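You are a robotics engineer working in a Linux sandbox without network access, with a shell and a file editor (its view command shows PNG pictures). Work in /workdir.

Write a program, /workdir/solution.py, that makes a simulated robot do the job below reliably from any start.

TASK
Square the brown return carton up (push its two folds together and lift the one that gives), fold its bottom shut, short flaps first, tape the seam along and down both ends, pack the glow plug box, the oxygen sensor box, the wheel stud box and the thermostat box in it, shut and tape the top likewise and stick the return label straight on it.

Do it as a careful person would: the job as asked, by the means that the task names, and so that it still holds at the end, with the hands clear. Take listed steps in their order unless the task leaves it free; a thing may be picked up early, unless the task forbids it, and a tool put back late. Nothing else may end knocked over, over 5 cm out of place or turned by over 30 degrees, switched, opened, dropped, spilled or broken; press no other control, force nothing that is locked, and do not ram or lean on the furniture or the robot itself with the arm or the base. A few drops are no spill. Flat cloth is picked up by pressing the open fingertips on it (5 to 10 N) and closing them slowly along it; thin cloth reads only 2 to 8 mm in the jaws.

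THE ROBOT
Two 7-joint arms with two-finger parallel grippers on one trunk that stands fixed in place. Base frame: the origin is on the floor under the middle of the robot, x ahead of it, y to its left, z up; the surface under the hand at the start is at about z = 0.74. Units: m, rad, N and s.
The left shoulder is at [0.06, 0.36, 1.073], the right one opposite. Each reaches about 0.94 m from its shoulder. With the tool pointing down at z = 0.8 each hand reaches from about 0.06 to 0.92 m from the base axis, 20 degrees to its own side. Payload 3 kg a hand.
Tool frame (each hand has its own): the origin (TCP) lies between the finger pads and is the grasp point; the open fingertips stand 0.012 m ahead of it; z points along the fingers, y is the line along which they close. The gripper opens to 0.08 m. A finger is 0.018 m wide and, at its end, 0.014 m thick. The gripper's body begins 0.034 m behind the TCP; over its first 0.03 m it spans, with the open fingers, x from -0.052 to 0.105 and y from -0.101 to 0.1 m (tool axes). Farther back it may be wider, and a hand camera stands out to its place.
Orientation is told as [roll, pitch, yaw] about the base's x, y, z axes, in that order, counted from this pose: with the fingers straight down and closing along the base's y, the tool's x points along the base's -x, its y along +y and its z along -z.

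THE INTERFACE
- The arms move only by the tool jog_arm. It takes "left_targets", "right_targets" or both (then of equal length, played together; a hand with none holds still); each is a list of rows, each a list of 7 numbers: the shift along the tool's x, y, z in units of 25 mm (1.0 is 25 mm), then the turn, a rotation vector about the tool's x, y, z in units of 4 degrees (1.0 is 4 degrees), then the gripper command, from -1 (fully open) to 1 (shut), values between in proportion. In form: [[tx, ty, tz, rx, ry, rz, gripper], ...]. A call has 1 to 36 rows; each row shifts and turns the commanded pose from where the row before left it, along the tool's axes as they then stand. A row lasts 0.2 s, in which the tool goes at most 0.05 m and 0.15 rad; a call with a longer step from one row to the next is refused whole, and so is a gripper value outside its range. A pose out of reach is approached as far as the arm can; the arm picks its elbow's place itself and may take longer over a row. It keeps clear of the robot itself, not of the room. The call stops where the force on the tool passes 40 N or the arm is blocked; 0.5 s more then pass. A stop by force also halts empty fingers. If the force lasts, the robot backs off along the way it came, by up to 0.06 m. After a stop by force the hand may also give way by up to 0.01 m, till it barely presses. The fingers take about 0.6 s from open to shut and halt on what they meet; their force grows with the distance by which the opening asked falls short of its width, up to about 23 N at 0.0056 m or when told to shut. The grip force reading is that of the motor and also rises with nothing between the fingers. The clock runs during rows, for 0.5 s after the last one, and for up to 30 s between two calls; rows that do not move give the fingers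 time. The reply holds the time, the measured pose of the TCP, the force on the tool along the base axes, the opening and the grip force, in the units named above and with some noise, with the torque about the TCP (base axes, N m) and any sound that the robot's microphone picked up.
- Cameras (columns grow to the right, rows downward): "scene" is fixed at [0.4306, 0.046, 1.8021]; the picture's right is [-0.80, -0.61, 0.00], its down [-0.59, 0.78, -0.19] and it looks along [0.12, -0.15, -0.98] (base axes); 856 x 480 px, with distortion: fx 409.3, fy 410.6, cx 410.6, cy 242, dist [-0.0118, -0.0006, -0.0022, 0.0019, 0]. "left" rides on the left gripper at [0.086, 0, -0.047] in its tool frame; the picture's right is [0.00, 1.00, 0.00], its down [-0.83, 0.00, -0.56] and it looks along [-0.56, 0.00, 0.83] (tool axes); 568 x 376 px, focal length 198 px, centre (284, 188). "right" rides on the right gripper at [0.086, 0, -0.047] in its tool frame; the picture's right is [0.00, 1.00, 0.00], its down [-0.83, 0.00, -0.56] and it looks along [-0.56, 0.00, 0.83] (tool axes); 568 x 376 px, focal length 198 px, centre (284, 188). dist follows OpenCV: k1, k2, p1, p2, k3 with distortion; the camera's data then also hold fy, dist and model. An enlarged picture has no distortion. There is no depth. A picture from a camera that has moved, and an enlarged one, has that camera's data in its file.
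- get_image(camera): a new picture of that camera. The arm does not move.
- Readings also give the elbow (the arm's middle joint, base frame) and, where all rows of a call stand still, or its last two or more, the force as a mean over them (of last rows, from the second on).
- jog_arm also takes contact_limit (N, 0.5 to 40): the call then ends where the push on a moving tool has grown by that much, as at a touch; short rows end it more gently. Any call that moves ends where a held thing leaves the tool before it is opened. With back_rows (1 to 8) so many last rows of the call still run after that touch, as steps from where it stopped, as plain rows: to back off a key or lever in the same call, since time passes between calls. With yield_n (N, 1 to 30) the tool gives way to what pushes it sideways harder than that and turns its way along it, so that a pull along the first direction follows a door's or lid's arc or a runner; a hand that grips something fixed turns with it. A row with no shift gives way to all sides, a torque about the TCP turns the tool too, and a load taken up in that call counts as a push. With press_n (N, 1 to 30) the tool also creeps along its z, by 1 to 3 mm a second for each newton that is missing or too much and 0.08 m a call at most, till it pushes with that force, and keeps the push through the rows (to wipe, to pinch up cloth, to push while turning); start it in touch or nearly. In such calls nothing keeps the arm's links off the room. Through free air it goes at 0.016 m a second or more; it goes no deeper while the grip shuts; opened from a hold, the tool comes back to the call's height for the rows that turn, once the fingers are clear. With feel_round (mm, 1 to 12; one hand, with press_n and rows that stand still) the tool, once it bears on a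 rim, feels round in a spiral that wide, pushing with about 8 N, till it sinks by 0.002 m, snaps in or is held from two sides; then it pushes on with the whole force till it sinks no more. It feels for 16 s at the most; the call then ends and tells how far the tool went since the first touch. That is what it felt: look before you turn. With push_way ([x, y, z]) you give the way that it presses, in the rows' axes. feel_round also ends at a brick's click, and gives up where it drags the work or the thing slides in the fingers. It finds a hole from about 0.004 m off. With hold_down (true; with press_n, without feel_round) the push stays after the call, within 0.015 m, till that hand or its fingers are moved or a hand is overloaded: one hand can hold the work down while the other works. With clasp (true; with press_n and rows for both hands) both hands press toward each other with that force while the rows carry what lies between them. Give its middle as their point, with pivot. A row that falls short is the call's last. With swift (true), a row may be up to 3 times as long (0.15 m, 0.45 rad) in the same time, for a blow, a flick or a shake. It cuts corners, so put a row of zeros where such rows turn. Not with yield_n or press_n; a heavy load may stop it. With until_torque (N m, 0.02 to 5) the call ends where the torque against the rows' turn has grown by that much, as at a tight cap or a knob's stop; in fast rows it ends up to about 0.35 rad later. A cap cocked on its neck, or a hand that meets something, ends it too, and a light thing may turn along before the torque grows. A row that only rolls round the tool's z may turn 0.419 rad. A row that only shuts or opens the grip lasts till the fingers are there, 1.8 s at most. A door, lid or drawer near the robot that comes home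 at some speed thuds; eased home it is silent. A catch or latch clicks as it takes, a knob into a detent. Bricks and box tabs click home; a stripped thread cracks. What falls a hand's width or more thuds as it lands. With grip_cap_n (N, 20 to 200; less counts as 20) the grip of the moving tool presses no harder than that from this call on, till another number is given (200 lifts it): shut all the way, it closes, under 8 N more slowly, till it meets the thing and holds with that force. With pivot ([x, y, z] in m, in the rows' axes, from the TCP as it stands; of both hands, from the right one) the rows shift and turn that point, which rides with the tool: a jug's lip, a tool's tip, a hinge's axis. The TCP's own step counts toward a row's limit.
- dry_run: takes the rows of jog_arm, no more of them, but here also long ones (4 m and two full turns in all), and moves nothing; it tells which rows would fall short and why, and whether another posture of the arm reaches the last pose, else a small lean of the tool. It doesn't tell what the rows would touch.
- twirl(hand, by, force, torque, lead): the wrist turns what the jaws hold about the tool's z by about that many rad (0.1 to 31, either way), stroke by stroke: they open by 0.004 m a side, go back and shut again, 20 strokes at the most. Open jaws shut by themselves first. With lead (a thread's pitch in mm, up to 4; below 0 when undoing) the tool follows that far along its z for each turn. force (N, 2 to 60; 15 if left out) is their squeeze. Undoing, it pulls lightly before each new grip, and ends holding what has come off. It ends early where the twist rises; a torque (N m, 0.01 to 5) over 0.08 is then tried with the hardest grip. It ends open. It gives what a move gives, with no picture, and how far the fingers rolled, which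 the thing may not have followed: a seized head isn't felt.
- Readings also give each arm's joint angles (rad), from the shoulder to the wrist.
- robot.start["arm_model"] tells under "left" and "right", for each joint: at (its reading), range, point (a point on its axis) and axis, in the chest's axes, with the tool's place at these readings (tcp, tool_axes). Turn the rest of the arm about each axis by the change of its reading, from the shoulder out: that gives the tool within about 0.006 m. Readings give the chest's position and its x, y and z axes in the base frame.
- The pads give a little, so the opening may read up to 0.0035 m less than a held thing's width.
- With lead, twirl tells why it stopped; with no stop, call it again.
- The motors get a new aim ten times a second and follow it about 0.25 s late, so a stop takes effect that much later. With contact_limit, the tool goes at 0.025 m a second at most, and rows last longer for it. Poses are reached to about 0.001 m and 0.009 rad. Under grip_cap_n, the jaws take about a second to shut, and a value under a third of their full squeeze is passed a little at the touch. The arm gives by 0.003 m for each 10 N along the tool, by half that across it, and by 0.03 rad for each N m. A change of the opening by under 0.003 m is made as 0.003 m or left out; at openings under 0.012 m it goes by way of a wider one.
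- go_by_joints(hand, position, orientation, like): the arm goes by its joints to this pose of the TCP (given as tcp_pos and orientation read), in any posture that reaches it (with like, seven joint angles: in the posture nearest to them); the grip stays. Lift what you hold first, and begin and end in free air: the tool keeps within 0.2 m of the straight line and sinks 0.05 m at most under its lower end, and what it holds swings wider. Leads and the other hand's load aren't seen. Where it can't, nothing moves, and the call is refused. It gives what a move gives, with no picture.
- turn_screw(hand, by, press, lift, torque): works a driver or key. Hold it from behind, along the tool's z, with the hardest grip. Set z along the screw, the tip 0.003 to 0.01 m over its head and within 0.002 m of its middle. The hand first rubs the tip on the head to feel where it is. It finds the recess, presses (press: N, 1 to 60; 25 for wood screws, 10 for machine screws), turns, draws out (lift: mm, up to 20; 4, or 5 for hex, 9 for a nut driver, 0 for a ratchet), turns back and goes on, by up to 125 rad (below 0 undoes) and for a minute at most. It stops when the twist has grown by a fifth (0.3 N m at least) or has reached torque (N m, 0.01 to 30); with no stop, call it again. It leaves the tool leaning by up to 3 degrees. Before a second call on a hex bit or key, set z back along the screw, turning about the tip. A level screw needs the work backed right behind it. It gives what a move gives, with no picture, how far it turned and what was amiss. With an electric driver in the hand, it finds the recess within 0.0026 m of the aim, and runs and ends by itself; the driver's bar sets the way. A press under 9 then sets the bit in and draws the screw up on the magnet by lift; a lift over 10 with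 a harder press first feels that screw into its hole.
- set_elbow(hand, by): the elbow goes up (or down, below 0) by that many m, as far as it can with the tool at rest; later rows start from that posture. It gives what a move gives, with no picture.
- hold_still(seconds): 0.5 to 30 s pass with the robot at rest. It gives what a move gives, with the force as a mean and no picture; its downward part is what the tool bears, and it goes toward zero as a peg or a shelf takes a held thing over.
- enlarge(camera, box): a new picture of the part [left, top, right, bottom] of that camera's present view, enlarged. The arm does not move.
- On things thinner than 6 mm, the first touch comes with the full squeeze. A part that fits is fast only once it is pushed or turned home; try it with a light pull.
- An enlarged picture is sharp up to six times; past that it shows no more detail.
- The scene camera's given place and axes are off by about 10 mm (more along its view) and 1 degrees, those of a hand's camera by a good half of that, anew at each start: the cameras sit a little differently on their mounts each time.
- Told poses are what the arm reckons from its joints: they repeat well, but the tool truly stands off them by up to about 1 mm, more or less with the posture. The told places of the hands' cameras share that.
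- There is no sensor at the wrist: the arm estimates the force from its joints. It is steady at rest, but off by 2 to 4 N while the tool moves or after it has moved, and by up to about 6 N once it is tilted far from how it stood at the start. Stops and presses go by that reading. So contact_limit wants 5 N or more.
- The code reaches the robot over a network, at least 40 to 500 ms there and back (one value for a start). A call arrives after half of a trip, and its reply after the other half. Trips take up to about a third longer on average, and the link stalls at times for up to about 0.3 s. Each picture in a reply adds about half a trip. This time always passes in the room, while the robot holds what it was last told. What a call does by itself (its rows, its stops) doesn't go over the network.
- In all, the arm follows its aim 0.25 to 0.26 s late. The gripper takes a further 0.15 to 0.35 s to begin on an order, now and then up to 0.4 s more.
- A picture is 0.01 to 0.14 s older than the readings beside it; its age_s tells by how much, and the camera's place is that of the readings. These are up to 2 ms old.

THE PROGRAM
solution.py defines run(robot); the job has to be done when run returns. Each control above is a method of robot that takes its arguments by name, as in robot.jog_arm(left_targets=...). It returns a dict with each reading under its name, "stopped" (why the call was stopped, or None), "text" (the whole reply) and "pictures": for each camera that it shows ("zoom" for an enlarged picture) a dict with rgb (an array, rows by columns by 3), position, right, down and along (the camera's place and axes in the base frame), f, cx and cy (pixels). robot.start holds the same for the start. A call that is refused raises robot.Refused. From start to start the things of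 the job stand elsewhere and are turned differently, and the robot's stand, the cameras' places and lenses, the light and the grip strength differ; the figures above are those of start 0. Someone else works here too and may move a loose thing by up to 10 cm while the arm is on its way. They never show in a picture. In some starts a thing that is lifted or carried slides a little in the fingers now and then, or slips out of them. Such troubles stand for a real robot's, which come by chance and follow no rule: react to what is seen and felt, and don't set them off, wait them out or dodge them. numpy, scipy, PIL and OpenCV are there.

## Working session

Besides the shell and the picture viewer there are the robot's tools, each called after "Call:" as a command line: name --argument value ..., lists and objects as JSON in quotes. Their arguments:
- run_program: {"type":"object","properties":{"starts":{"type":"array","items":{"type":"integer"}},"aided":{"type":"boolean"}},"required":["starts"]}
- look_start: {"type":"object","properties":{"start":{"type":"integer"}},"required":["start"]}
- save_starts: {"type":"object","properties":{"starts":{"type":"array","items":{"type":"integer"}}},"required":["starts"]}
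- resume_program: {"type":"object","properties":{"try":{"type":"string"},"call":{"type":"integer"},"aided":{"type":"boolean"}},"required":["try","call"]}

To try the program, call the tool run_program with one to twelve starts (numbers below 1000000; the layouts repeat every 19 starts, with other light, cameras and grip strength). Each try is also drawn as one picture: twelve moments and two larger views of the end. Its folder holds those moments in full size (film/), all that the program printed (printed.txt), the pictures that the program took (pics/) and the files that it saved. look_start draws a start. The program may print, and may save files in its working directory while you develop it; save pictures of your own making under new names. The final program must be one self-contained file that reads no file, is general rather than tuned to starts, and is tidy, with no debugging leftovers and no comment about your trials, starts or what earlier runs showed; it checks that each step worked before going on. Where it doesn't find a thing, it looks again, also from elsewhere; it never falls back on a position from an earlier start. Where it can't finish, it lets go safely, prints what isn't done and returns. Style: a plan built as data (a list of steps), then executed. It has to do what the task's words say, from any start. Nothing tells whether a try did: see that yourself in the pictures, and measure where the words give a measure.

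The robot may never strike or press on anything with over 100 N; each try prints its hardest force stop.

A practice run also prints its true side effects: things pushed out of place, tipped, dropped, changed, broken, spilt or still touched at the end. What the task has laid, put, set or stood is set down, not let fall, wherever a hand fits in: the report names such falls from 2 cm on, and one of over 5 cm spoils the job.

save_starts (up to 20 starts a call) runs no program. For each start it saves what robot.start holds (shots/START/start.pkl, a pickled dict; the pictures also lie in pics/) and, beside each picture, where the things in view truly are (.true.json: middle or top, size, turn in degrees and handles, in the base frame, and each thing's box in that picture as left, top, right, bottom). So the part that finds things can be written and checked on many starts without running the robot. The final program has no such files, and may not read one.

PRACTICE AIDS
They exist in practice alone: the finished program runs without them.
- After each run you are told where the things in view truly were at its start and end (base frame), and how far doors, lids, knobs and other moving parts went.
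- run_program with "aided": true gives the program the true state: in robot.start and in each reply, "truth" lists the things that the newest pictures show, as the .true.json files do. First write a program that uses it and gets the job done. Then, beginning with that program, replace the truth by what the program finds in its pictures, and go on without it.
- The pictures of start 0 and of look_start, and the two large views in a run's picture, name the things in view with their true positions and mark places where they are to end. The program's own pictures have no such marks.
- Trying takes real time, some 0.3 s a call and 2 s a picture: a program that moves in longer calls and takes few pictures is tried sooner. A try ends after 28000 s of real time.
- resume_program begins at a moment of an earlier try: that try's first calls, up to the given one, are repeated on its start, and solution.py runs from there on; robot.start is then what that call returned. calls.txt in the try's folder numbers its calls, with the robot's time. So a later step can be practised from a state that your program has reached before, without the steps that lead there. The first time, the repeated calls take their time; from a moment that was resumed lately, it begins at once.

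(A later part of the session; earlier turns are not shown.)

Call:
run_program --starts '[218,220,223,224,225,226,228,230,231,232,233,234]' --aided true

```text
start 218: the program ran to its end; ended at 1590 s after 959 calls; force stops 0; side effects: none; picture: runs/105_start218/film.png
truly, at the start (base frame, m): brown return carton middle [0.6, -0.115, 0.742], turned -90.0 degrees; glow plug box middle [0.446, 0.271, 0.754], turned -112.0 degrees; brown return carton inside top [0.555, -0.115, 0.828], turned -90.0 degrees; oxygen sensor box middle [0.683, 0.274, 0.762], turned 120.0 degrees; wheel stud box middle [0.542, 0.318, 0.76], turned -87.0 degrees; thermostat box middle [0.564, 0.074, 0.765], turned -117.0 degrees; return label middle [0.705, 0.145, 0.815], turned -90.0 degrees; brown return carton back wall middle [0.6, -0.285, 0.752], turned to 178.0 degrees (shut 90.0, open 0.0); brown return carton back top flap middle [0.694, -0.285, 0.752], turned to 0.0 degrees (shut 90.0, open 0.0); brown return carton back bottom flap middle [0.506, -0.285, 0.752], turned to 0.0 degrees (shut 90.0, open 0.0); brown return carton front top flap middle [0.694, -0.115, 0.742], turned to 0.0 degrees (shut 90.0, open 0.0); brown return carton left wall middle [0.6, -0.08, 0.749], turned to 2.0 degrees (shut 90.0, open 0.0); brown return carton left top flap middle [0.69, -0.08, 0.749], turned to 0.0 degrees (shut 90.0, open 0.0); label feeder middle [0.731, 0.145, 0.777], turned -90.0 degrees; brown return carton front bottom flap middle [0.506, -0.115, 0.742], turned to 0.0 degrees (shut 90.0, open 0.0); brown return carton left bottom flap middle [0.51, -0.08, 0.749], turned to 0.0 degrees (shut 90.0, open 0.0)
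truly, at the end (base frame, m): brown return carton middle [0.66, -0.178, 0.792], turned -81.0 degrees; return label middle [0.533, -0.195, 0.845], turned -171.0 degrees
truly, parts that move: brown return carton back wall turns from 90 (shut) to 0 (open) degrees: 178 at the start, 45.9 to 178 on the way, 90.9 at the end; brown return carton back top flap turns from 90 (shut) to 0 (open) degrees: 0 at the start, -94.7 to 90.3 on the way, 90.2 at the end; brown return carton back bottom flap turns from 90 (shut) to 0 (open) degrees: 0 at the start, 0 to 90.3 on the way, 90 at the end; brown return carton front top flap turns from 90 (shut) to 0 (open) degrees: 0 at the start, -72.1 to 90.3 on the way, 90.1 at the end; brown return carton left wall turns from 90 (shut) to 0 (open) degrees: 2 at the start, 2 to 134.1 on the way, 89.1 at the end; brown return carton left top flap turns from 90 (shut) to 0 (open) degrees: 0 at the start, -83.1 to 102 on the way, 89.9 at the end; brown return carton front bottom flap turns from 90 (shut) to 0 (open) degrees: 0 at the start, 0 to 90.3 on the way, 90 at the end; brown return carton left bottom flap turns from 90 (shut) to 0 (open) degrees: 0 at the start, -1.2 to 151.1 on the way, 89.7 at the end

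start 220: the program ran to its end; ended at 1336 s after 780 calls; force stops 0; side effects: none; picture: runs/105_start220/film.png
truly, at the start (base frame, m): brown return carton middle [0.447, -0.119, 0.742], turned -76.0 degrees; glow plug box middle [0.549, 0.073, 0.754], turned 160.0 degrees; brown return carton inside top [0.404, -0.129, 0.828], turned -76.0 degrees; oxygen sensor box middle [0.541, 0.168, 0.762], turned 164.0 degrees; wheel stud box middle [0.408, 0.153, 0.76], turned 14.0 degrees; thermostat box middle [0.533, 0.304, 0.765], turned -162.0 degrees; return label middle [0.689, 0.082, 0.815], turned -118.0 degrees; brown return carton back top flap middle [0.579, -0.261, 0.752], turned to 0.0 degrees (shut 90.0, open 0.0); label feeder middle [0.712, 0.069, 0.777], turned -118.0 degrees; brown return carton back wall middle [0.488, -0.284, 0.752], turned to 178.0 degrees (shut 90.0, open 0.0); brown return carton front top flap middle [0.539, -0.096, 0.742], turned to 0.0 degrees (shut 90.0, open 0.0); red tape gun middle [0.633, -0.507, 0.769], turned 32.0 degrees; brown return carton left top flap middle [0.527, -0.063, 0.749], turned to 0.0 degrees (shut 90.0, open 0.0); brown return carton back bottom flap middle [0.397, -0.306, 0.752], turned to 0.0 degrees (shut 90.0, open 0.0); leaflet middle [0.936, -0.191, 0.873], turned -87.0 degrees; brown return carton left wall middle [0.439, -0.085, 0.749], turned to 2.0 degrees (shut 90.0, open 0.0)
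truly, at the end (base frame, m): brown return carton middle [0.612, -0.222, 0.792], turned -84.0 degrees; return label middle [0.689, 0.082, 0.815], turned -118.0 degrees; label feeder middle [0.712, 0.069, 0.777], turned -118.0 degrees; brown return carton left wall middle [0.512, -0.11, 0.792], turned to 90.1 degrees (shut 90.0, open 0.0); brown return carton left top flap middle [0.517, -0.153, 0.839], turned to 90.0 degrees (shut 90.0, open 0.0); brown return carton front top flap middle [0.569, -0.226, 0.843], turned to 90.2 degrees (shut 90.0, open 0.0); brown return carton back top flap middle [0.482, -0.236, 0.843], turned to 90.2 degrees (shut 90.0, open 0.0); brown return carton right top flap middle [0.535, -0.309, 0.839], turned to 90.0 degrees (shut 90.0, open 0.0); brown return carton right wall middle [0.539, -0.352, 0.792], turned to 90.1 degrees (shut 90.0, open 0.0); water pump box middle [0.96, 0.32, 0.805], turned -85.0 degrees; brown return carton back wall middle [0.439, -0.24, 0.792], turned to 89.9 degrees (shut 90.0, open 0.0)
truly, parts that move: brown return carton back top flap turns from 90 (shut) to 0 (open) degrees: 0 at the start, -96.5 to 90.3 on the way, 90.2 at the end; brown return carton back wall turns from 90 (shut) to 0 (open) degrees: 178 at the start, 46.9 to 178 on the way, 89.9 at the end; brown return carton front top flap turns from 90 (shut) to 0 (open) degrees: 0 at the start, -77 to 90.3 on the way, 90.2 at the end; brown return carton left top flap turns from 90 (shut) to 0 (open) degrees: 0 at the start, -82 to 101.9 on the way, 90 at the end; brown return carton back bottom flap turns from 90 (shut) to 0 (open) degrees: 0 at the start, 0 to 90.3 on the way, 90 at the end; brown return carton left wall turns from 90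 (shut) to 0 (open) degrees: 2 at the start, 2 to 133.1 on the way, 90.1 at the end; brown return carton left bottom flap turns from 90 (shut) to 0 (open) degrees: 0 at the start, -2.2 to 144.4 on the way, 89.7 at the end; brown return carton front bottom flap turns from 90 (shut) to 0 (open) degrees: 0 at the start, 0 to 90.3 on the way, 90 at the end

start 223: the program ran to its end; ended at 1361 s after 710 calls; force stops 0; side effects: none; picture: runs/105_start223/film.png
truly, at the start (base frame, m): brown return carton middle [0.567, -0.111, 0.742], turned -81.0 degrees; glow plug box middle [0.603, 0.12, 0.754], turned -102.0 degrees; brown return carton inside top [0.523, -0.118, 0.828], turned -81.0 degrees; oxygen sensor box middle [0.524, 0.293, 0.762], turned -149.0 degrees; wheel stud box middle [0.646, 0.28, 0.76], turned -98.0 degrees; thermostat box middle [0.512, 0.183, 0.765], turned 178.0 degrees; return label middle [0.737, 0.144, 0.815], turned -100.0 degrees; brown return carton back wall middle [0.594, -0.279, 0.752], turned to 178.0 degrees (shut 90.0, open 0.0); brown return carton back bottom flap middle [0.501, -0.294, 0.752], turned to 0.0 degrees (shut 90.0, open 0.0); brown return carton back top flap middle [0.687, -0.264, 0.752], turned to 0.0 degrees (shut 90.0, open 0.0); brown return carton left wall middle [0.562, -0.077, 0.749], turned to 2.0 degrees (shut 90.0, open 0.0); brown return carton front bottom flap middle [0.475, -0.126, 0.742], turned to 0.0 degrees (shut 90.0, open 0.0); brown return carton front top flap middle [0.66, -0.097, 0.742], turned to 0.0 degrees (shut 90.0, open 0.0); brown return carton left bottom flap middle [0.473, -0.091, 0.749], turned to 0.0 degrees (shut 90.0, open 0.0); brown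 return carton left top flap middle [0.651, -0.062, 0.749], turned to 0.0 degrees (shut 90.0, open 0.0); red tape gun middle [0.691, -0.468, 0.769], turned 24.0 degrees
truly, at the end (base frame, m): brown return carton middle [0.648, -0.177, 0.792], turned -81.0 degrees; return label middle [0.52, -0.193, 0.845], turned -170.0 degrees
truly, parts that move: brown return carton back wall turns from 90 (shut) to 0 (open) degrees: 178 at the start, 45.6 to 178 on the way, 91.1 at the end; brown return carton back bottom flap turns from 90 (shut) to 0 (open) degrees: 0 at the start, 0 to 90.3 on the way, 90 at the end; brown return carton back top flap turns from 90 (shut) to 0 (open) degrees: 0 at the start, -94.8 to 90.3 on the way, 90.1 at the end; brown return carton left wall turns from 90 (shut) to 0 (open) degrees: 2 at the start, 2 to 134.4 on the way, 88.9 at the end; brown return carton front bottom flap turns from 90 (shut) to 0 (open) degrees: 0 at the start, 0 to 90.3 on the way, 90 at the end; brown return carton front top flap turns from 90 (shut) to 0 (open) degrees: 0 at the start, -76.3 to 90.3 on the way, 90.1 at the end; brown return carton left bottom flap turns from 90 (shut) to 0 (open) degrees: 0 at the start, -1.5 to 142.2 on the way, 89.7 at the end; brown return carton left top flap turns from 90 (shut) to 0 (open) degrees: 0 at the start, -81.2 to 100.7 on the way, 89.9 at the end

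start 224: the program ran to its end; ended at 1287 s after 766 calls; force stops 0; side effects: none; picture: runs/105_start224/film.png
truly, at the start (base frame, m): brown return carton middle [0.564, -0.284, 0.742], turned -77.0 degrees; glow plug box middle [0.519, -0.041, 0.754], turned -88.0 degrees; brown return carton inside top [0.52, -0.294, 0.828], turned -77.0 degrees; oxygen sensor box middle [0.62, -0.094, 0.762], turned -2.0 degrees; wheel stud box middle [0.536, 0.118, 0.76], turned -141.0 degrees; thermostat box middle [0.668, -0.003, 0.765], turned 104.0 degrees; return label middle [0.783, 0.011, 0.815], turned -99.0 degrees; brown return carton back bottom flap middle [0.512, -0.471, 0.752], turned to 0.0 degrees (shut 90.0, open 0.0); brown return carton back wall middle [0.603, -0.449, 0.752], turned to 178.0 degrees (shut 90.0, open 0.0); label feeder middle [0.808, 0.007, 0.777], turned -99.0 degrees; brown return carton front bottom flap middle [0.472, -0.306, 0.742], turned to 0.0 degrees (shut 90.0, open 0.0); brown return carton left bottom flap middle [0.468, -0.271, 0.749], turned to 0.0 degrees (shut 90.0, open 0.0); brown return carton back top flap middle [0.694, -0.428, 0.752], turned to 0.0 degrees (shut 90.0, open 0.0); brown return carton left wall middle [0.555, -0.25, 0.749], turned to 2.0 degrees (shut 90.0, open 0.0); brown return carton front top flap middle [0.655, -0.262, 0.742], turned to 0.0 degrees (shut 90.0, open 0.0); brown return carton left top flap middle [0.643, -0.229, 0.749], turned to 0.0 degrees (shut 90.0, open 0.0)
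truly, at the end (base frame, m): brown return carton middle [0.66, -0.182, 0.792], turned -82.0 degrees; return label middle [0.532, -0.2, 0.845], turned -172.0 degrees
truly, parts that move: brown return carton back bottom flap turns from 90 (shut) to 0 (open) degrees: 0 at the start, 0 to 90.3 on the way, 90 at the end; brown return carton back wall turns from 90 (shut) to 0 (open) degrees: 178 at the start, 45.3 to 178 on the way, 91.3 at the end; brown return carton front bottom flap turns from 90 (shut) to 0 (open) degrees: 0 at the start, 0 to 90.3 on the way, 90 at the end; brown return carton left bottom flap turns from 90 (shut) to 0 (open) degrees: 0 at the start, -0.8 to 142.5 on the way, 89.7 at the end; brown return carton back top flap turns from 90 (shut) to 0 (open) degrees: 0 at the start, -94.7 to 90.3 on the way, 90.2 at the end; brown return carton left wall turns from 90 (shut) to 0 (open) degrees: 2 at the start, 2 to 134.7 on the way, 88.7 at the end; brown return carton front top flap turns from 90 (shut) to 0 (open) degrees: 0 at the start, -75.7 to 90.3 on the way, 90.2 at the end; brown return carton left top flap turns from 90 (shut) to 0 (open) degrees: 0 at the start, -82.2 to 102.3 on the way, 89.9 at the end

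start 225: the program ran to its end; ended at 1767 s after 978 calls; force stops 0; side effects: none; picture: runs/105_start225/film.png
truly, at the start (base frame, m): brown return carton middle [0.597, -0.182, 0.742], turned -89.0 degrees; glow plug box middle [0.622, 0.156, 0.754], turned -122.0 degrees; brown return carton inside top [0.552, -0.183, 0.828], turned -89.0 degrees; oxygen sensor box middle [0.657, 0.015, 0.762], turned -176.0 degrees; wheel stud box middle [0.697, 0.277, 0.76], turned -57.0 degrees; thermostat box middle [0.534, 0.049, 0.765], turned 1.0 degrees; return label middle [0.771, 0.076, 0.815], turned -74.0 degrees; brown return carton back wall middle [0.6, -0.352, 0.752], turned to 178.0 degrees (shut 90.0, open 0.0); brown return carton back bottom flap middle [0.507, -0.354, 0.752], turned to 0.0 degrees (shut 90.0, open 0.0); brown return carton front bottom flap middle [0.503, -0.184, 0.742], turned to 0.0 degrees (shut 90.0, open 0.0); brown return carton left bottom flap middle [0.506, -0.149, 0.749], turned to 0.0 degrees (shut 90.0, open 0.0); brown return carton left wall middle [0.596, -0.147, 0.749], turned to 2.0 degrees (shut 90.0, open 0.0); brown return carton back top flap middle [0.694, -0.35, 0.752], turned to 0.0 degrees (shut 90.0, open 0.0); label feeder middle [0.796, 0.083, 0.777], turned -74.0 degrees; brown return carton front top flap middle [0.691, -0.18, 0.742], turned to 0.0 degrees (shut 90.0, open 0.0); brown return carton left top flap middle [0.686, -0.145, 0.749], turned to 0.0 degrees (shut 90.0, open 0.0)
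truly, at the end (base frame, m): brown return carton middle [0.651, -0.213, 0.792], turned -84.0 degrees; return label middle [0.523, -0.225, 0.845], turned -175.0 degrees; brown return carton right top flap middle [0.572, -0.304, 0.839], turned to 89.8 degrees (shut 90.0, open 0.0); brown return carton right wall middle [0.578, -0.347, 0.792], turned to 87.8 degrees (shut 90.0, open 0.0); brown return carton back top flap middle [0.522, -0.233, 0.843], turned to 90.1 degrees (shut 90.0, open 0.0)
truly, parts that move: brown return carton back wall turns from 90 (shut) to 0 (open) degrees: 178 at the start, 45.7 to 178 on the way, 92.2 at the end; brown return carton back bottom flap turns from 90 (shut) to 0 (open) degrees: 0 at the start, 0 to 90.3 on the way, 90 at the end; brown return carton front bottom flap turns from 90 (shut) to 0 (open) degrees: 0 at the start, 0 to 90.3 on the way, 90 at the end; brown return carton left bottom flap turns from 90 (shut) to 0 (open) degrees: 0 at the start, -1.3 to 149.7 on the way, 89.7 at the end; brown return carton left wall turns from 90 (shut) to 0 (open) degrees: 2 at the start, 2 to 134.3 on the way, 87.8 at the end; brown return carton back top flap turns from 90 (shut) to 0 (open) degrees: 0 at the start, -97.1 to 90.3 on the way, 90.1 at the end; brown return carton front top flap turns from 90 (shut) to 0 (open) degrees: 0 at the start, -77.9 to 90.3 on the way, 90.1 at the end; brown return carton left top flap turns from 90 (shut) to 0 (open) degrees: 0 at the start, -80.7 to 99.6 on the way, 89.8 at the end

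start 226: the program ran to its end; ended at 1515 s after 747 calls; force stops 0; side effects: none; picture: runs/105_start226/film.png
truly, at the start (base frame, m): brown return carton middle [0.579, -0.255, 0.742], turned -66.0 degrees; glow plug box middle [0.691, 0.201, 0.754], turned 16.0 degrees; brown return carton inside top [0.538, -0.273, 0.828], turned -66.0 degrees; oxygen sensor box middle [0.645, -0.014, 0.762], turned 30.0 degrees; wheel stud box middle [0.556, 0.102, 0.76], turned -56.0 degrees; thermostat box middle [0.699, 0.107, 0.765], turned 90.0 degrees; return label middle [0.823, 0.013, 0.815], turned -105.0 degrees; brown return carton left bottom flap middle [0.482, -0.26, 0.749], turned to 0.0 degrees (shut 90.0, open 0.0); brown return carton front bottom flap middle [0.493, -0.293, 0.742], turned to 0.0 degrees (shut 90.0, open 0.0); brown return carton left wall middle [0.564, -0.223, 0.749], turned to 2.0 degrees (shut 90.0, open 0.0); brown return carton back bottom flap middle [0.563, -0.448, 0.752], turned to 0.0 degrees (shut 90.0, open 0.0); brown return carton left top flap middle [0.646, -0.186, 0.749], turned to 0.0 degrees (shut 90.0, open 0.0); brown return carton back wall middle [0.649, -0.409, 0.752], turned to 178.0 degrees (shut 90.0, open 0.0); brown return carton front top flap middle [0.664, -0.216, 0.742], turned to 0.0 degrees (shut 90.0, open 0.0); label feeder middle [0.848, 0.006, 0.777], turned -105.0 degrees; brown return carton back top flap middle [0.734, -0.371, 0.752], turned to 0.0 degrees (shut 90.0, open 0.0)
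truly, at the end (base frame, m): brown return carton middle [0.661, -0.188, 0.792], turned -84.0 degrees; return label middle [0.53, -0.199, 0.845], turned -174.0 degrees
truly, parts that move: brown return carton left bottom flap turns from 90 (shut) to 0 (open) degrees: 0 at the start, -0.4 to 147.3 on the way, 89.7 at the end; brown return carton front bottom flap turns from 90 (shut) to 0 (open) degrees: 0 at the start, 0 to 90.3 on the way, 90 at the end; brown return carton left wall turns from 90 (shut) to 0 (open) degrees: 2 at the start, 2 to 134.6 on the way, 87.8 at the end; brown return carton back bottom flap turns from 90 (shut) to 0 (open) degrees: 0 at the start, 0 to 90.3 on the way, 90 at the end; brown return carton left top flap turns from 90 (shut) to 0 (open) degrees: 0 at the start, -82.6 to 101.2 on the way, 89.9 at the end; brown return carton back wall turns from 90 (shut) to 0 (open) degrees: 178 at the start, 45.4 to 178 on the way, 92.2 at the end; brown return carton front top flap turns from 90 (shut) to 0 (open) degrees: 0 at the start, -78 to 90.3 on the way, 90.1 at the end; brown return carton back top flap turns from 90 (shut) to 0 (open) degrees: 0 at the start, -95.9 to 90.3 on the way, 90.2 at the end

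start 228: the program ran to its end; ended at 1260 s after 735 calls; force stops 0; side effects: none; picture: runs/105_start228/film.png
truly, at the start (base frame, m): brown return carton middle [0.6, -0.165, 0.742], turned -90.0 degrees; glow plug box middle [0.655, 0.221, 0.754], turned 79.0 degrees; brown return carton inside top [0.555, -0.165, 0.828], turned -90.0 degrees; oxygen sensor box middle [0.597, 0.029, 0.762], turned 47.0 degrees; wheel stud box middle [0.492, 0.152, 0.76], turned 50.0 degrees; thermostat box middle [0.486, 0.035, 0.765], turned 131.0 degrees; return label middle [0.705, 0.095, 0.815], turned -90.0 degrees; brown return carton back bottom flap middle [0.506, -0.335, 0.752], turned to 0.0 degrees (shut 90.0, open 0.0); brown return carton back wall middle [0.6, -0.335, 0.752], turned to 178.0 degrees (shut 90.0, open 0.0); label feeder middle [0.731, 0.095, 0.777], turned -90.0 degrees; brown return carton front bottom flap middle [0.506, -0.165, 0.742], turned to 0.0 degrees (shut 90.0, open 0.0); brown return carton back top flap middle [0.694, -0.335, 0.752], turned to 0.0 degrees (shut 90.0, open 0.0); brown return carton left bottom flap middle [0.51, -0.13, 0.749], turned to 0.0 degrees (shut 90.0, open 0.0); brown return carton left wall middle [0.6, -0.13, 0.749], turned to 2.0 degrees (shut 90.0, open 0.0); brown return carton front top flap middle [0.694, -0.165, 0.742], turned to 0.0 degrees (shut 90.0, open 0.0); brown return carton left top flap middle [0.69, -0.13, 0.749], turned to 0.0 degrees (shut 90.0, open 0.0)
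truly, at the end (base frame, m): brown return carton middle [0.647, -0.206, 0.792], turned -82.0 degrees; return label middle [0.52, -0.222, 0.845], turned -172.0 degrees; brown return carton right top flap middle [0.572, -0.298, 0.839], turned to 89.9 degrees (shut 90.0, open 0.0); brown return carton right wall middle [0.579, -0.341, 0.792], turned to 88.4 degrees (shut 90.0, open 0.0); brown return carton back top flap middle [0.519, -0.229, 0.843], turned to 90.2 degrees (shut 90.0, open 0.0)
truly, parts that move: brown return carton back bottom flap turns from 90 (shut) to 0 (open) degrees: 0 at the start, 0 to 90.3 on the way, 90 at the end; brown return carton back wall turns from 90 (shut) to 0 (open) degrees: 178 at the start, 45.6 to 178 on the way, 91.6 at the end; brown return carton front bottom flap turns from 90 (shut) to 0 (open) degrees: 0 at the start, 0 to 90.3 on the way, 90 at the end; brown return carton back top flap turns from 90 (shut) to 0 (open) degrees: 0 at the start, -95.2 to 90.3 on the way, 90.2 at the end; brown return carton left bottom flap turns from 90 (shut) to 0 (open) degrees: 0 at the start, -1.3 to 142.9 on the way, 89.7 at the end; brown return carton left wall turns from 90 (shut) to 0 (open) degrees: 2 at the start, 2 to 134.4 on the way, 88.4 at the end; brown return carton front top flap turns from 90 (shut) to 0 (open) degrees: 0 at the start, -76.7 to 90.3 on the way, 90.1 at the end; brown return carton left top flap turns from 90 (shut) to 0 (open) degrees: 0 at the start, -82.2 to 100.7 on the way, 89.9 at the end

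start 230: the program ran to its end; ended at 1643 s after 895 calls; force stops 0; side effects: none; picture: runs/105_start230/film.png
truly, at the start (base frame, m): brown return carton middle [0.501, -0.104, 0.742], turned -84.0 degrees; glow plug box middle [0.536, 0.109, 0.754], turned -47.0 degrees; brown return carton inside top [0.456, -0.109, 0.828], turned -84.0 degrees; oxygen sensor box middle [0.714, 0.287, 0.762], turned 155.0 degrees; wheel stud box middle [0.445, 0.316, 0.76], turned 45.0 degrees; thermostat box middle [0.596, 0.247, 0.765], turned -112.0 degrees; return label middle [0.69, 0.112, 0.815], turned -97.0 degrees; brown return carton back top flap middle [0.612, -0.263, 0.752], turned to 0.0 degrees (shut 90.0, open 0.0); brown return carton front top flap middle [0.594, -0.094, 0.742], turned to 0.0 degrees (shut 90.0, open 0.0); brown return carton back wall middle [0.519, -0.273, 0.752], turned to 178.0 degrees (shut 90.0, open 0.0); brown return carton left top flap middle [0.586, -0.06, 0.749], turned to 0.0 degrees (shut 90.0, open 0.0); brown return carton left wall middle [0.497, -0.069, 0.749], turned to 2.0 degrees (shut 90.0, open 0.0); label feeder middle [0.716, 0.109, 0.777], turned -97.0 degrees; brown return carton back bottom flap middle [0.426, -0.283, 0.752], turned to 0.0 degrees (shut 90.0, open 0.0); brown return carton front bottom flap middle [0.407, -0.114, 0.742], turned to 0.0 degrees (shut 90.0, open 0.0); brown return carton left bottom flap middle [0.407, -0.079, 0.749], turned to 0.0 degrees (shut 90.0, open 0.0)
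truly, at the end (base frame, m): brown return carton middle [0.652, -0.186, 0.792], turned -82.0 degrees; return label middle [0.524, -0.2, 0.845], turned -172.0 degrees; brown return carton right top flap middle [0.576, -0.278, 0.839], turned to 89.9 degrees (shut 90.0, open 0.0)
truly, parts that move: brown return carton back top flap turns from 90 (shut) to 0 (open) degrees: 0 at the start, -95.4 to 90.3 on the way, 90.1 at the end; brown return carton front top flap turns from 90 (shut) to 0 (open) degrees: 0 at the start, -77.2 to 90.3 on the way, 90.1 at the end; brown return carton back wall turns from 90 (shut) to 0 (open) degrees: 178 at the start, 45.8 to 178 on the way, 91.8 at the end; brown return carton left top flap turns from 90 (shut) to 0 (open) degrees: 0 at the start, -83.4 to 97.6 on the way, 89.9 at the end; brown return carton left wall turns from 90 (shut) to 0 (open) degrees: 2 at the start, 2 to 134.2 on the way, 88.2 at the end; brown return carton back bottom flap turns from 90 (shut) to 0 (open) degrees: 0 at the start, 0 to 90.3 on the way, 90 at the end; brown return carton front bottom flap turns from 90 (shut) to 0 (open) degrees: 0 at the start, 0 to 90.3 on the way, 90 at the end; brown return carton left bottom flap turns from 90 (shut) to 0 (open) degrees: 0 at the start, -0.7 to 147.5 on the way, 89.7 at the end

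start 231: the program ran to its end; ended at 1586 s after 866 calls; force stops 0; side effects: none; picture: runs/105_start231/film.png
truly, at the start (base frame, m): brown return carton middle [0.626, -0.242, 0.742], turned -102.0 degrees; glow plug box middle [0.566, 0.254, 0.754], turned -81.0 degrees; brown return carton inside top [0.582, -0.233, 0.828], turned -102.0 degrees; oxygen sensor box middle [0.479, 0.053, 0.762], turned -77.0 degrees; wheel stud box middle [0.653, 0.225, 0.76], turned 23.0 degrees; thermostat box middle [0.46, -0.106, 0.765], turned -2.0 degrees; return label middle [0.638, 0.034, 0.815], turned -74.0 degrees; label feeder middle [0.663, 0.042, 0.777], turned -74.0 degrees; brown return carton front bottom flap middle [0.534, -0.223, 0.742], turned to 0.0 degrees (shut 90.0, open 0.0); brown return carton back bottom flap middle [0.498, -0.389, 0.752], turned to 0.0 degrees (shut 90.0, open 0.0); brown return carton left bottom flap middle [0.545, -0.189, 0.749], turned to 0.0 degrees (shut 90.0, open 0.0); brown return carton back wall middle [0.59, -0.408, 0.752], turned to 178.0 degrees (shut 90.0, open 0.0); brown return carton left wall middle [0.633, -0.208, 0.749], turned to 2.0 degrees (shut 90.0, open 0.0); brown return carton front top flap middle [0.717, -0.262, 0.742], turned to 0.0 degrees (shut 90.0, open 0.0); brown return carton left top flap middle [0.721, -0.227, 0.749], turned to 0.0 degrees (shut 90.0, open 0.0); brown return carton back top flap middle [0.681, -0.428, 0.752], turned to 0.0 degrees (shut 90.0, open 0.0)
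truly, at the end (base frame, m): brown return carton middle [0.65, -0.191, 0.792], turned -83.0 degrees; return label middle [0.524, -0.205, 0.845], turned -174.0 degrees; brown return carton right top flap middle [0.573, -0.283, 0.839], turned to 89.9 degrees (shut 90.0, open 0.0)
truly, parts that move: brown return carton front bottom flap turns from 90 (shut) to 0 (open) degrees: 0 at the start, 0 to 90.3 on the way, 90 at the end; brown return carton back bottom flap turns from 90 (shut) to 0 (open) degrees: 0 at the start, 0 to 90.3 on the way, 90 at the end; brown return carton left bottom flap turns from 90 (shut) to 0 (open) degrees: 0 at the start, -1.4 to 146.2 on the way, 89.7 at the end; brown return carton back wall turns from 90 (shut) to 0 (open) degrees: 178 at the start, 45.8 to 178 on the way, 91.6 at the end; brown return carton left wall turns from 90 (shut) to 0 (open) degrees: 2 at the start, 2 to 134.2 on the way, 88.4 at the end; brown return carton front top flap turns from 90 (shut) to 0 (open) degrees: 0 at the start, -72.5 to 90.3 on the way, 90.1 at the end; brown return carton left top flap turns from 90 (shut) to 0 (open) degrees: 0 at the start, -83.2 to 99.3 on the way, 89.9 at the end; brown return carton back top flap turns from 90 (shut) to 0 (open) degrees: 0 at the start, -94.5 to 90.3 on the way, 90.2 at the end

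start 232: the program ran to its end; ended at 1264 s after 770 calls; force stops 0; side effects: none; picture: runs/105_start232/film.png
truly, at the start (base frame, m): brown return carton middle [0.552, -0.264, 0.742], turned -87.0 degrees; glow plug box middle [0.521, 0.25, 0.754], turned -32.0 degrees; brown return carton inside top [0.507, -0.266, 0.828], turned -87.0 degrees; oxygen sensor box middle [0.6, 0.103, 0.762], turned 95.0 degrees; wheel stud box middle [0.697, 0.169, 0.76], turned 36.0 degrees; thermostat box middle [0.586, -0.064, 0.765], turned -24.0 degrees; return label middle [0.722, 0.003, 0.815], turned -74.0 degrees; brown return carton front top flap middle [0.645, -0.259, 0.742], turned to 0.0 degrees (shut 90.0, open 0.0); brown return carton left top flap middle [0.64, -0.224, 0.749], turned to 0.0 degrees (shut 90.0, open 0.0); brown return carton back top flap middle [0.653, -0.429, 0.752], turned to 0.0 degrees (shut 90.0, open 0.0); brown return carton back wall middle [0.56, -0.433, 0.752], turned to 178.0 degrees (shut 90.0, open 0.0); brown return carton left wall middle [0.55, -0.229, 0.749], turned to 2.0 degrees (shut 90.0, open 0.0); brown return carton front bottom flap middle [0.458, -0.268, 0.742], turned to 0.0 degrees (shut 90.0, open 0.0); brown return carton left bottom flap middle [0.46, -0.233, 0.749], turned to 0.0 degrees (shut 90.0, open 0.0); brown return carton back bottom flap middle [0.466, -0.438, 0.752], turned to 0.0 degrees (shut 90.0, open 0.0); label feeder middle [0.747, 0.01, 0.777], turned -74.0 degrees
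truly, at the end (base frame, m): brown return carton middle [0.659, -0.194, 0.792], turned -84.0 degrees; return label middle [0.532, -0.207, 0.845], turned -173.0 degrees; brown return carton right top flap middle [0.581, -0.285, 0.839], turned to 89.9 degrees (shut 90.0, open 0.0)
truly, parts that move: brown return carton front top flap turns from 90 (shut) to 0 (open) degrees: 0 at the start, -77.6 to 90.3 on the way, 90.2 at the end; brown return carton left top flap turns from 90 (shut) to 0 (open) degrees: 0 at the start, -83.4 to 103.1 on the way, 89.9 at the end; brown return carton back top flap turns from 90 (shut) to 0 (open) degrees: 0 at the start, -95.8 to 90.3 on the way, 90.2 at the end; brown return carton back wall turns from 90 (shut) to 0 (open) degrees: 178 at the start, 45.6 to 178 on the way, 92.3 at the end; brown return carton left wall turns from 90 (shut) to 0 (open) degrees: 2 at the start, 2 to 134.4 on the way, 87.7 at the end; brown return carton front bottom flap turns from 90 (shut) to 0 (open) degrees: 0 at the start, 0 to 90.3 on the way, 90 at the end; brown return carton left bottom flap turns from 90 (shut) to 0 (open) degrees: 0 at the start, -1.1 to 145.7 on the way, 89.7 at the end; brown return carton back bottom flap turns from 90 (shut) to 0 (open) degrees: 0 at the start, 0 to 90.3 on the way, 90 at the end

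start 233: the program ran to its end; ended at 1499 s after 766 calls; force stops 0; side effects: none; picture: runs/105_start233/film.png
truly, at the start (base frame, m): brown return carton middle [0.683, -0.201, 0.742], turned -89.0 degrees; glow plug box middle [0.507, 0.062, 0.754], turned 46.0 degrees; brown return carton inside top [0.638, -0.202, 0.828], turned -89.0 degrees; oxygen sensor box middle [0.744, -0.025, 0.762], turned -5.0 degrees; wheel stud box middle [0.539, 0.178, 0.76], turned -129.0 degrees; thermostat box middle [0.621, 0.009, 0.765], turned 96.0 degrees; return label middle [0.729, 0.139, 0.815], turned -117.0 degrees; brown return carton front bottom flap middle [0.589, -0.204, 0.742], turned to 0.0 degrees (shut 90.0, open 0.0); brown return carton left bottom flap middle [0.592, -0.168, 0.749], turned to 0.0 degrees (shut 90.0, open 0.0); brown return carton back bottom flap middle [0.593, -0.374, 0.752], turned to 0.0 degrees (shut 90.0, open 0.0); label feeder middle [0.752, 0.127, 0.777], turned -117.0 degrees; brown return carton right bottom flap middle [0.598, -0.409, 0.745], turned to -0.0 degrees (shut 90.0, open 0.0); brown return carton left wall middle [0.682, -0.166, 0.749], turned to 2.0 degrees (shut 90.0, open 0.0); brown return carton back wall middle [0.687, -0.371, 0.752], turned to 178.0 degrees (shut 90.0, open 0.0); brown return carton right wall middle [0.688, -0.407, 0.745], turned to 2.0 degrees (shut 90.0, open 0.0); brown return carton left top flap middle [0.772, -0.164, 0.749], turned to 0.0 degrees (shut 90.0, open 0.0)
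truly, at the end (base frame, m): brown return carton middle [0.647, -0.182, 0.792], turned -83.0 degrees; return label middle [0.729, 0.139, 0.815], turned -117.0 degrees; label feeder middle [0.752, 0.127, 0.777], turned -117.0 degrees; brown return carton left wall middle [0.545, -0.075, 0.792], turned to 87.8 degrees (shut 90.0, open 0.0); brown return carton left top flap middle [0.552, -0.118, 0.839], turned to 90.0 degrees (shut 90.0, open 0.0); brown return carton front top flap middle [0.604, -0.187, 0.843], turned to 90.3 degrees (shut 90.0, open 0.0); brown return carton back top flap middle [0.518, -0.205, 0.843], turned to 90.2 degrees (shut 90.0, open 0.0); water pump box middle [1.06, 0.27, 0.805], turned -85.0 degrees; brown return carton back wall middle [0.475, -0.211, 0.792], turned to 92.2 degrees (shut 90.0, open 0.0); brown return carton right top flap middle [0.57, -0.274, 0.839], turned to 90.0 degrees (shut 90.0, open 0.0)
truly, parts that move: brown return carton front bottom flap turns from 90 (shut) to 0 (open) degrees: 0 at the start, 0 to 90.3 on the way, 90 at the end; brown return carton left bottom flap turns from 90 (shut) to 0 (open) degrees: 0 at the start, -1.1 to 148.7 on the way, 89.7 at the end; brown return carton back bottom flap turns from 90 (shut) to 0 (open) degrees: 0 at the start, 0 to 90.3 on the way, 90 at the end; brown return carton right bottom flap turns from 90 (shut) to 0 (open) degrees: -0 at the start, -0 to 145.2 on the way, 89.7 at the end; brown return carton left wall turns from 90 (shut) to 0 (open) degrees: 2 at the start, 2 to 134.8 on the way, 87.8 at the end; brown return carton back wall turns from 90 (shut) to 0 (open) degrees: 178 at the start, 45.2 to 178 on the way, 92.2 at the end; brown return carton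 right wall turns from 90 (shut) to 0 (open) degrees: 2 at the start, 2 to 134.8 on the way, 87.8 at the end; brown return carton left top flap turns from 90 (shut) to 0 (open) degrees: 0 at the start, -82.3 to 101.7 on the way, 90 at the end

start 234: the program ran to its end; ended at 1714 s after 919 calls; force stops 0; side effects: none; picture: runs/105_start234/film.png
truly, at the start (base frame, m): brown return carton middle [0.404, -0.193, 0.742], turned -87.0 degrees; glow plug box middle [0.305, 0.076, 0.754], turned 73.0 degrees; brown return carton inside top [0.36, -0.196, 0.828], turned -87.0 degrees; oxygen sensor box middle [0.425, 0.05, 0.762], turned -93.0 degrees; wheel stud box middle [0.359, 0.182, 0.76], turned -179.0 degrees; thermostat box middle [0.408, 0.255, 0.765], turned 1.0 degrees; return label middle [0.555, 0.095, 0.815], turned -90.0 degrees; label feeder middle [0.581, 0.095, 0.777], turned -90.0 degrees; brown return carton back top flap middle [0.508, -0.357, 0.752], turned to 0.0 degrees (shut 90.0, open 0.0); brown return carton front top flap middle [0.498, -0.187, 0.742], turned to 0.0 degrees (shut 90.0, open 0.0); brown return carton left top flap middle [0.492, -0.153, 0.749], turned to 0.0 degrees (shut 90.0, open 0.0); water pump box middle [0.86, 0.27, 0.805], turned -85.0 degrees; brown return carton back wall middle [0.415, -0.363, 0.752], turned to 178.0 degrees (shut 90.0, open 0.0); brown return carton left wall middle [0.402, -0.158, 0.749], turned to 2.0 degrees (shut 90.0, open 0.0); leaflet middle [0.829, -0.25, 0.873], turned -90.0 degrees; brown return carton back bottom flap middle [0.321, -0.368, 0.752], turned to 0.0 degrees (shut 90.0, open 0.0)
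truly, at the end (base frame, m): brown return carton middle [0.583, -0.225, 0.792], turned -89.0 degrees; glow plug box middle [0.501, -0.158, 0.761], turned 5.0 degrees; brown return carton inside top [0.496, -0.226, 0.748], turned -89.0 degrees; oxygen sensor box middle [0.491, -0.3, 0.77], turned -177.0 degrees; wheel stud box middle [0.472, -0.226, 0.763], turned 92.0 degrees; thermostat box middle [0.542, -0.225, 0.768], turned -88.0 degrees; return label middle [0.555, 0.095, 0.815], turned -90.0 degrees; red tape gun middle [0.463, -0.584, 0.769], turned 6.0 degrees; brown return carton right wall middle [0.499, -0.351, 0.792], turned to 87.8 degrees (shut 90.0, open 0.0); brown return carton right top flap middle [0.496, -0.308, 0.839], turned to 89.9 degrees (shut 90.0, open 0.0); brown return carton right bottom flap middle [0.496, -0.308, 0.745], turned to 89.7 degrees (shut 90.0, open 0.0); brown return carton back top flap middle [0.453, -0.234, 0.843], turned to 90.2 degrees (shut 90.0, open 0.0); brown return carton back wall middle [0.41, -0.234, 0.792], turned to 92.2 degrees (shut 90.0, open 0.0); brown return carton front top flap middle [0.54, -0.226, 0.843], turned to 90.2 degrees (shut 90.0, open 0.0); brown return carton back bottom flap middle [0.453, -0.234, 0.742], turned to 90.0 degrees (shut 90.0, open 0.0); brown return carton front bottom flap middle [0.54, -0.226, 0.742], turned to 90.0 degrees (shut 90.0, open 0.0)
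truly, parts that move: brown return carton back top flap turns from 90 (shut) to 0 (open) degrees: 0 at the start, -94.9 to 90.3 on the way, 90.2 at the end; brown return carton front top flap turns from 90 (shut) to 0 (open) degrees: 0 at the start, -73.5 to 90.3 on the way, 90.2 at the end; brown return carton left top flap turns from 90 (shut) to 0 (open) degrees: 0 at the start, -82.5 to 100.5 on the way, 89.9 at the end; brown return carton back wall turns from 90 (shut) to 0 (open) degrees: 178 at the start, 45.7 to 178 on the way, 92.2 at the end; brown return carton left wall turns from 90 (shut) to 0 (open) degrees: 2 at the start, 2 to 134.3 on the way, 87.8 at the end; brown return carton back bottom flap turns from 90 (shut) to 0 (open) degrees: 0 at the start, 0 to 90.3 on the way, 90 at the end; brown return carton left bottom flap turns from 90 (shut) to 0 (open) degrees: 0 at the start, -0.9 to 146.1 on the way, 89.7 at the end; brown return carton front bottom flap turns from 90 (shut) to 0 (open) degrees: 0 at the start, 0 to 90.3 on the way, 90 at the end
```

```bash
cd /workdir; dev/OV | grep -v "F changed" | sed "s/('err.*//" | cut -c1-110 | awk '/^#####/{printf "\n%s\n",$0;next}{printf "%s; ",$0}' | cut -c1-1200
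```

```text
##### 105_start218
#201 stopped in row 23 (right hand): the held thing left the tool; #233 [102 51 48] yaw -179 tilt 92 ;  move_gun 0.08 0.12; #264 [74 41 26] yaw -96 tilt 4 ;  move_gun 0.046 0; #267 MOVED carton [-7 9 0] -2; #295 [ 69 -27 27] yaw -95 tilt 5 ;  move_gun 0.056 0.06; #326 [ 2 0 27] yaw 6 tilt 1 ; #497 MOVED carton [12 0 0] 0; #705 stopped in row 4 (right hand): the held thing left the tool; #735 [ 2 -37 26] yaw 8 tilt 1 ;  move_gun 0.056 0.06; #764 [ 2 0 27] yaw 6 tilt 1 ; label (array([2., 1., 0.]), np.float64(-0.7)); END 959 t=1590; 
##### 105_start220
#394 MOVED oxygen sensor box [ -5 -67 0] 1; #624 !dry_run left hand would fall short: row 3, 4, 5, 6 (row 3: the arm would meet the other arm; short by 0.; #625 !dry_run left hand would fall short: row 3 (row 3: the arm would meet the other arm; short by 0.008 m and; #626 !dry_run left hand would fall short: row 3, 4, 5, 6 (row 3: the arm would meet the other arm; short by 0.; #688 left hand: row 2 (row 2: joint 6 at its end ; short by 0.018 m and 0.0 rad); #718 left hand: row 2 (row 2: joint 6 at its end ; short by 0.017 m and 0.0 rad); #748 left hand: row 2 (row 2: joint 6 at its end ; short by 0.016 m and 0.0 rad); #778 left hand: row 2 (row 2: joint 6 at its end ; short by 0.016 m and 0.0 rad); RuntimeError: TIRED; END 780 t=1335; 
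##### 105_start223
#667 !dry_run left hand would fall short: row 1, 2, 3, 4, 5, 6 (row 1: joint 5, 6 at its end ; short by 0.073 ;  by joints left; #668 left hand: row 4 (row 4: joint 5, 6 at its end ; short by 0.034 m and 0.017 rad); label (array([ 2., -0., 0.]), np.float64(0.9)); END 710 t=1361; 
##### 105_start224
#444 MOVED wheel stud box [-40 -41 0] 3; label (array([4., 1., 0.]), np.float64(-0.3)); END 766 t=1287; 
##### 105_start225
#97 stopped in row 5 (left hand): the held thing left the tool; #398 MOVED carton [-4 18 0] -2; #405 MOVED carton [-16 -13 0] -3; #443 SLID glow plug box [-3. -2. 4.] tilt 0; #622 stopped in row 11 (right hand): the held thing left the tool; #652 [ 27 -19 26] yaw 59 tilt 2 ;  move_gun 0.056 0.06; #681 [ 2 1 27] yaw 15 tilt 1 ; #749 left hand: row 15 (row 15: the arm would meet the other arm; short by 0.011 m and 0.0 rad); #851 !dry_run left hand would fall short: row 3 (row 3: the arm would meet the other arm; short by 0.01 m and ; label (array([2., 0., 0.]), np.float64(-0.1)); END 978 t=1766; 
##### 105_start226
#339 MOVED carton [-18 -4 0] 0; #404 heard: thud | stopped in row 6 (left hand): the held thing left the tool; label (array([ 1., -1., 0.]), np.float64(0.3)); END 747 t=1515; 
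##### 105_start228
label (array([2., 1., 0.]), np.float64(-0.2)); END 735 t=1260; 
##### 105_start230
#205 heard: thud | stopped in row 14 (right hand): the held thing left the tool; #210 !dry_run right hand would fall short: row 3, 4, 5, 6 (row 3: joint 5, 6 at its end ; short by 0.008 m and;  by joints right; #237 [-35 -46 48] yaw 89 tilt 93 ;  move_gun 0.08 0.12; #269 [-6 18 28] yaw -27 tilt 1 ;  move_gun 0.056 0.06; #300 [ 3 0 27] yaw -4 tilt 1 ; #735 stopped in row 13 (right hand): the held thing left the tool; #767 [ 33 -20 47] yaw 115 tilt 92 ;  move_gun 0.08 0.12; #798 [-9 9 27] yaw -20 tilt 0 ; label (array([2., 1., 0.]), np.float64(1.4)); END 895 t=1642; 
##### 105_start231
TROUBLE the tape did not take all along; #575 MOVED wheel stud box [ 15 -15 0] 0; #576 MOVED wheel stud box [ 24 -25 0] 0; label (array([3., 2., 0.]), np.float64(-0.8)); END 866 t=1585; 
##### 105_start232
#355 MOVED glow plug box [ 3 -64 0] 0; #394 !dry_run left hand would fall short: row 4, 5, 6 (row 4: joint 1 at its end ; short by 0.006 m and 0.017 ;  by joints left; #427 stopped in row 4 (left hand): the held thing left the tool; #487 SLID wheel stud box [ 1. -0. 5.] tilt 7; label (array([2., 1., 0.]), np.float64(0.1)); END 770 t=1264; 
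##### 105_start233
#378 MOVED carton [-13 -3 0] 1; #674 left hand: row 4 (row 4: joint 6 at its end ; short by 0.015 m and 0.0 rad); #704 left hand: row 4 (row 4: joint 6 at its end ; short by 0.015 m and 0.0 rad); #734 left hand: row 4 (row 4: joint 6 at its end ; short by 0.017 m and 0.0 rad); #764 left hand: row 4 (row 4: joint 6 at its end ; short by 0.018 m and 0.0 rad); RuntimeError: TIRED; END 766 t=1498; 
##### 105_start234
#576 !dry_run left hand would fall short: row 3, 4, 5, 6 (row 3: the arm would meet the other arm; short by 0.; #577 !dry_run left hand would fall short: row 3, 4, 5, 6 (row 3: the arm would meet the other arm; short by 0.; #578 !dry_run left hand would fall short: row 3, 4, 5, 6 (row 3: the arm would meet the other arm; short by 0.; #579 !dry_run left hand would fall short: row 3 (row 3: the arm would meet the other arm; short by 0.039 m and; #580 left hand: row 17 (row 17: the arm would meet the other arm; short by 0.009 m and 0.0 rad); #681 !dry_run left hand would fall short: row 3, 4, 5, 6 (row 3: the arm would meet the other arm; short by 0.; #682 !dry_run left hand would fall short: row 3, 4, 5, 6 (row 3: the arm would meet the other arm; short by 0.; #683 !dry_run left hand would fall short: row 3, 4, 5, 6 (row 3: the arm would meet the other arm; short by 0.; #684 !dry_run left hand would fall short: row 3, 5 (row 3: the arm would meet the other arm; short by 0.051 m ; #685 left hand: row 17 (row 17: the arm would meet the other arm; short by 0.02 m and 0.0 rad); #790 !dry_run left hand would fall short: row 3, 4, 5, 6 (row 3: the arm would meet the other arm; short by 0.;
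```

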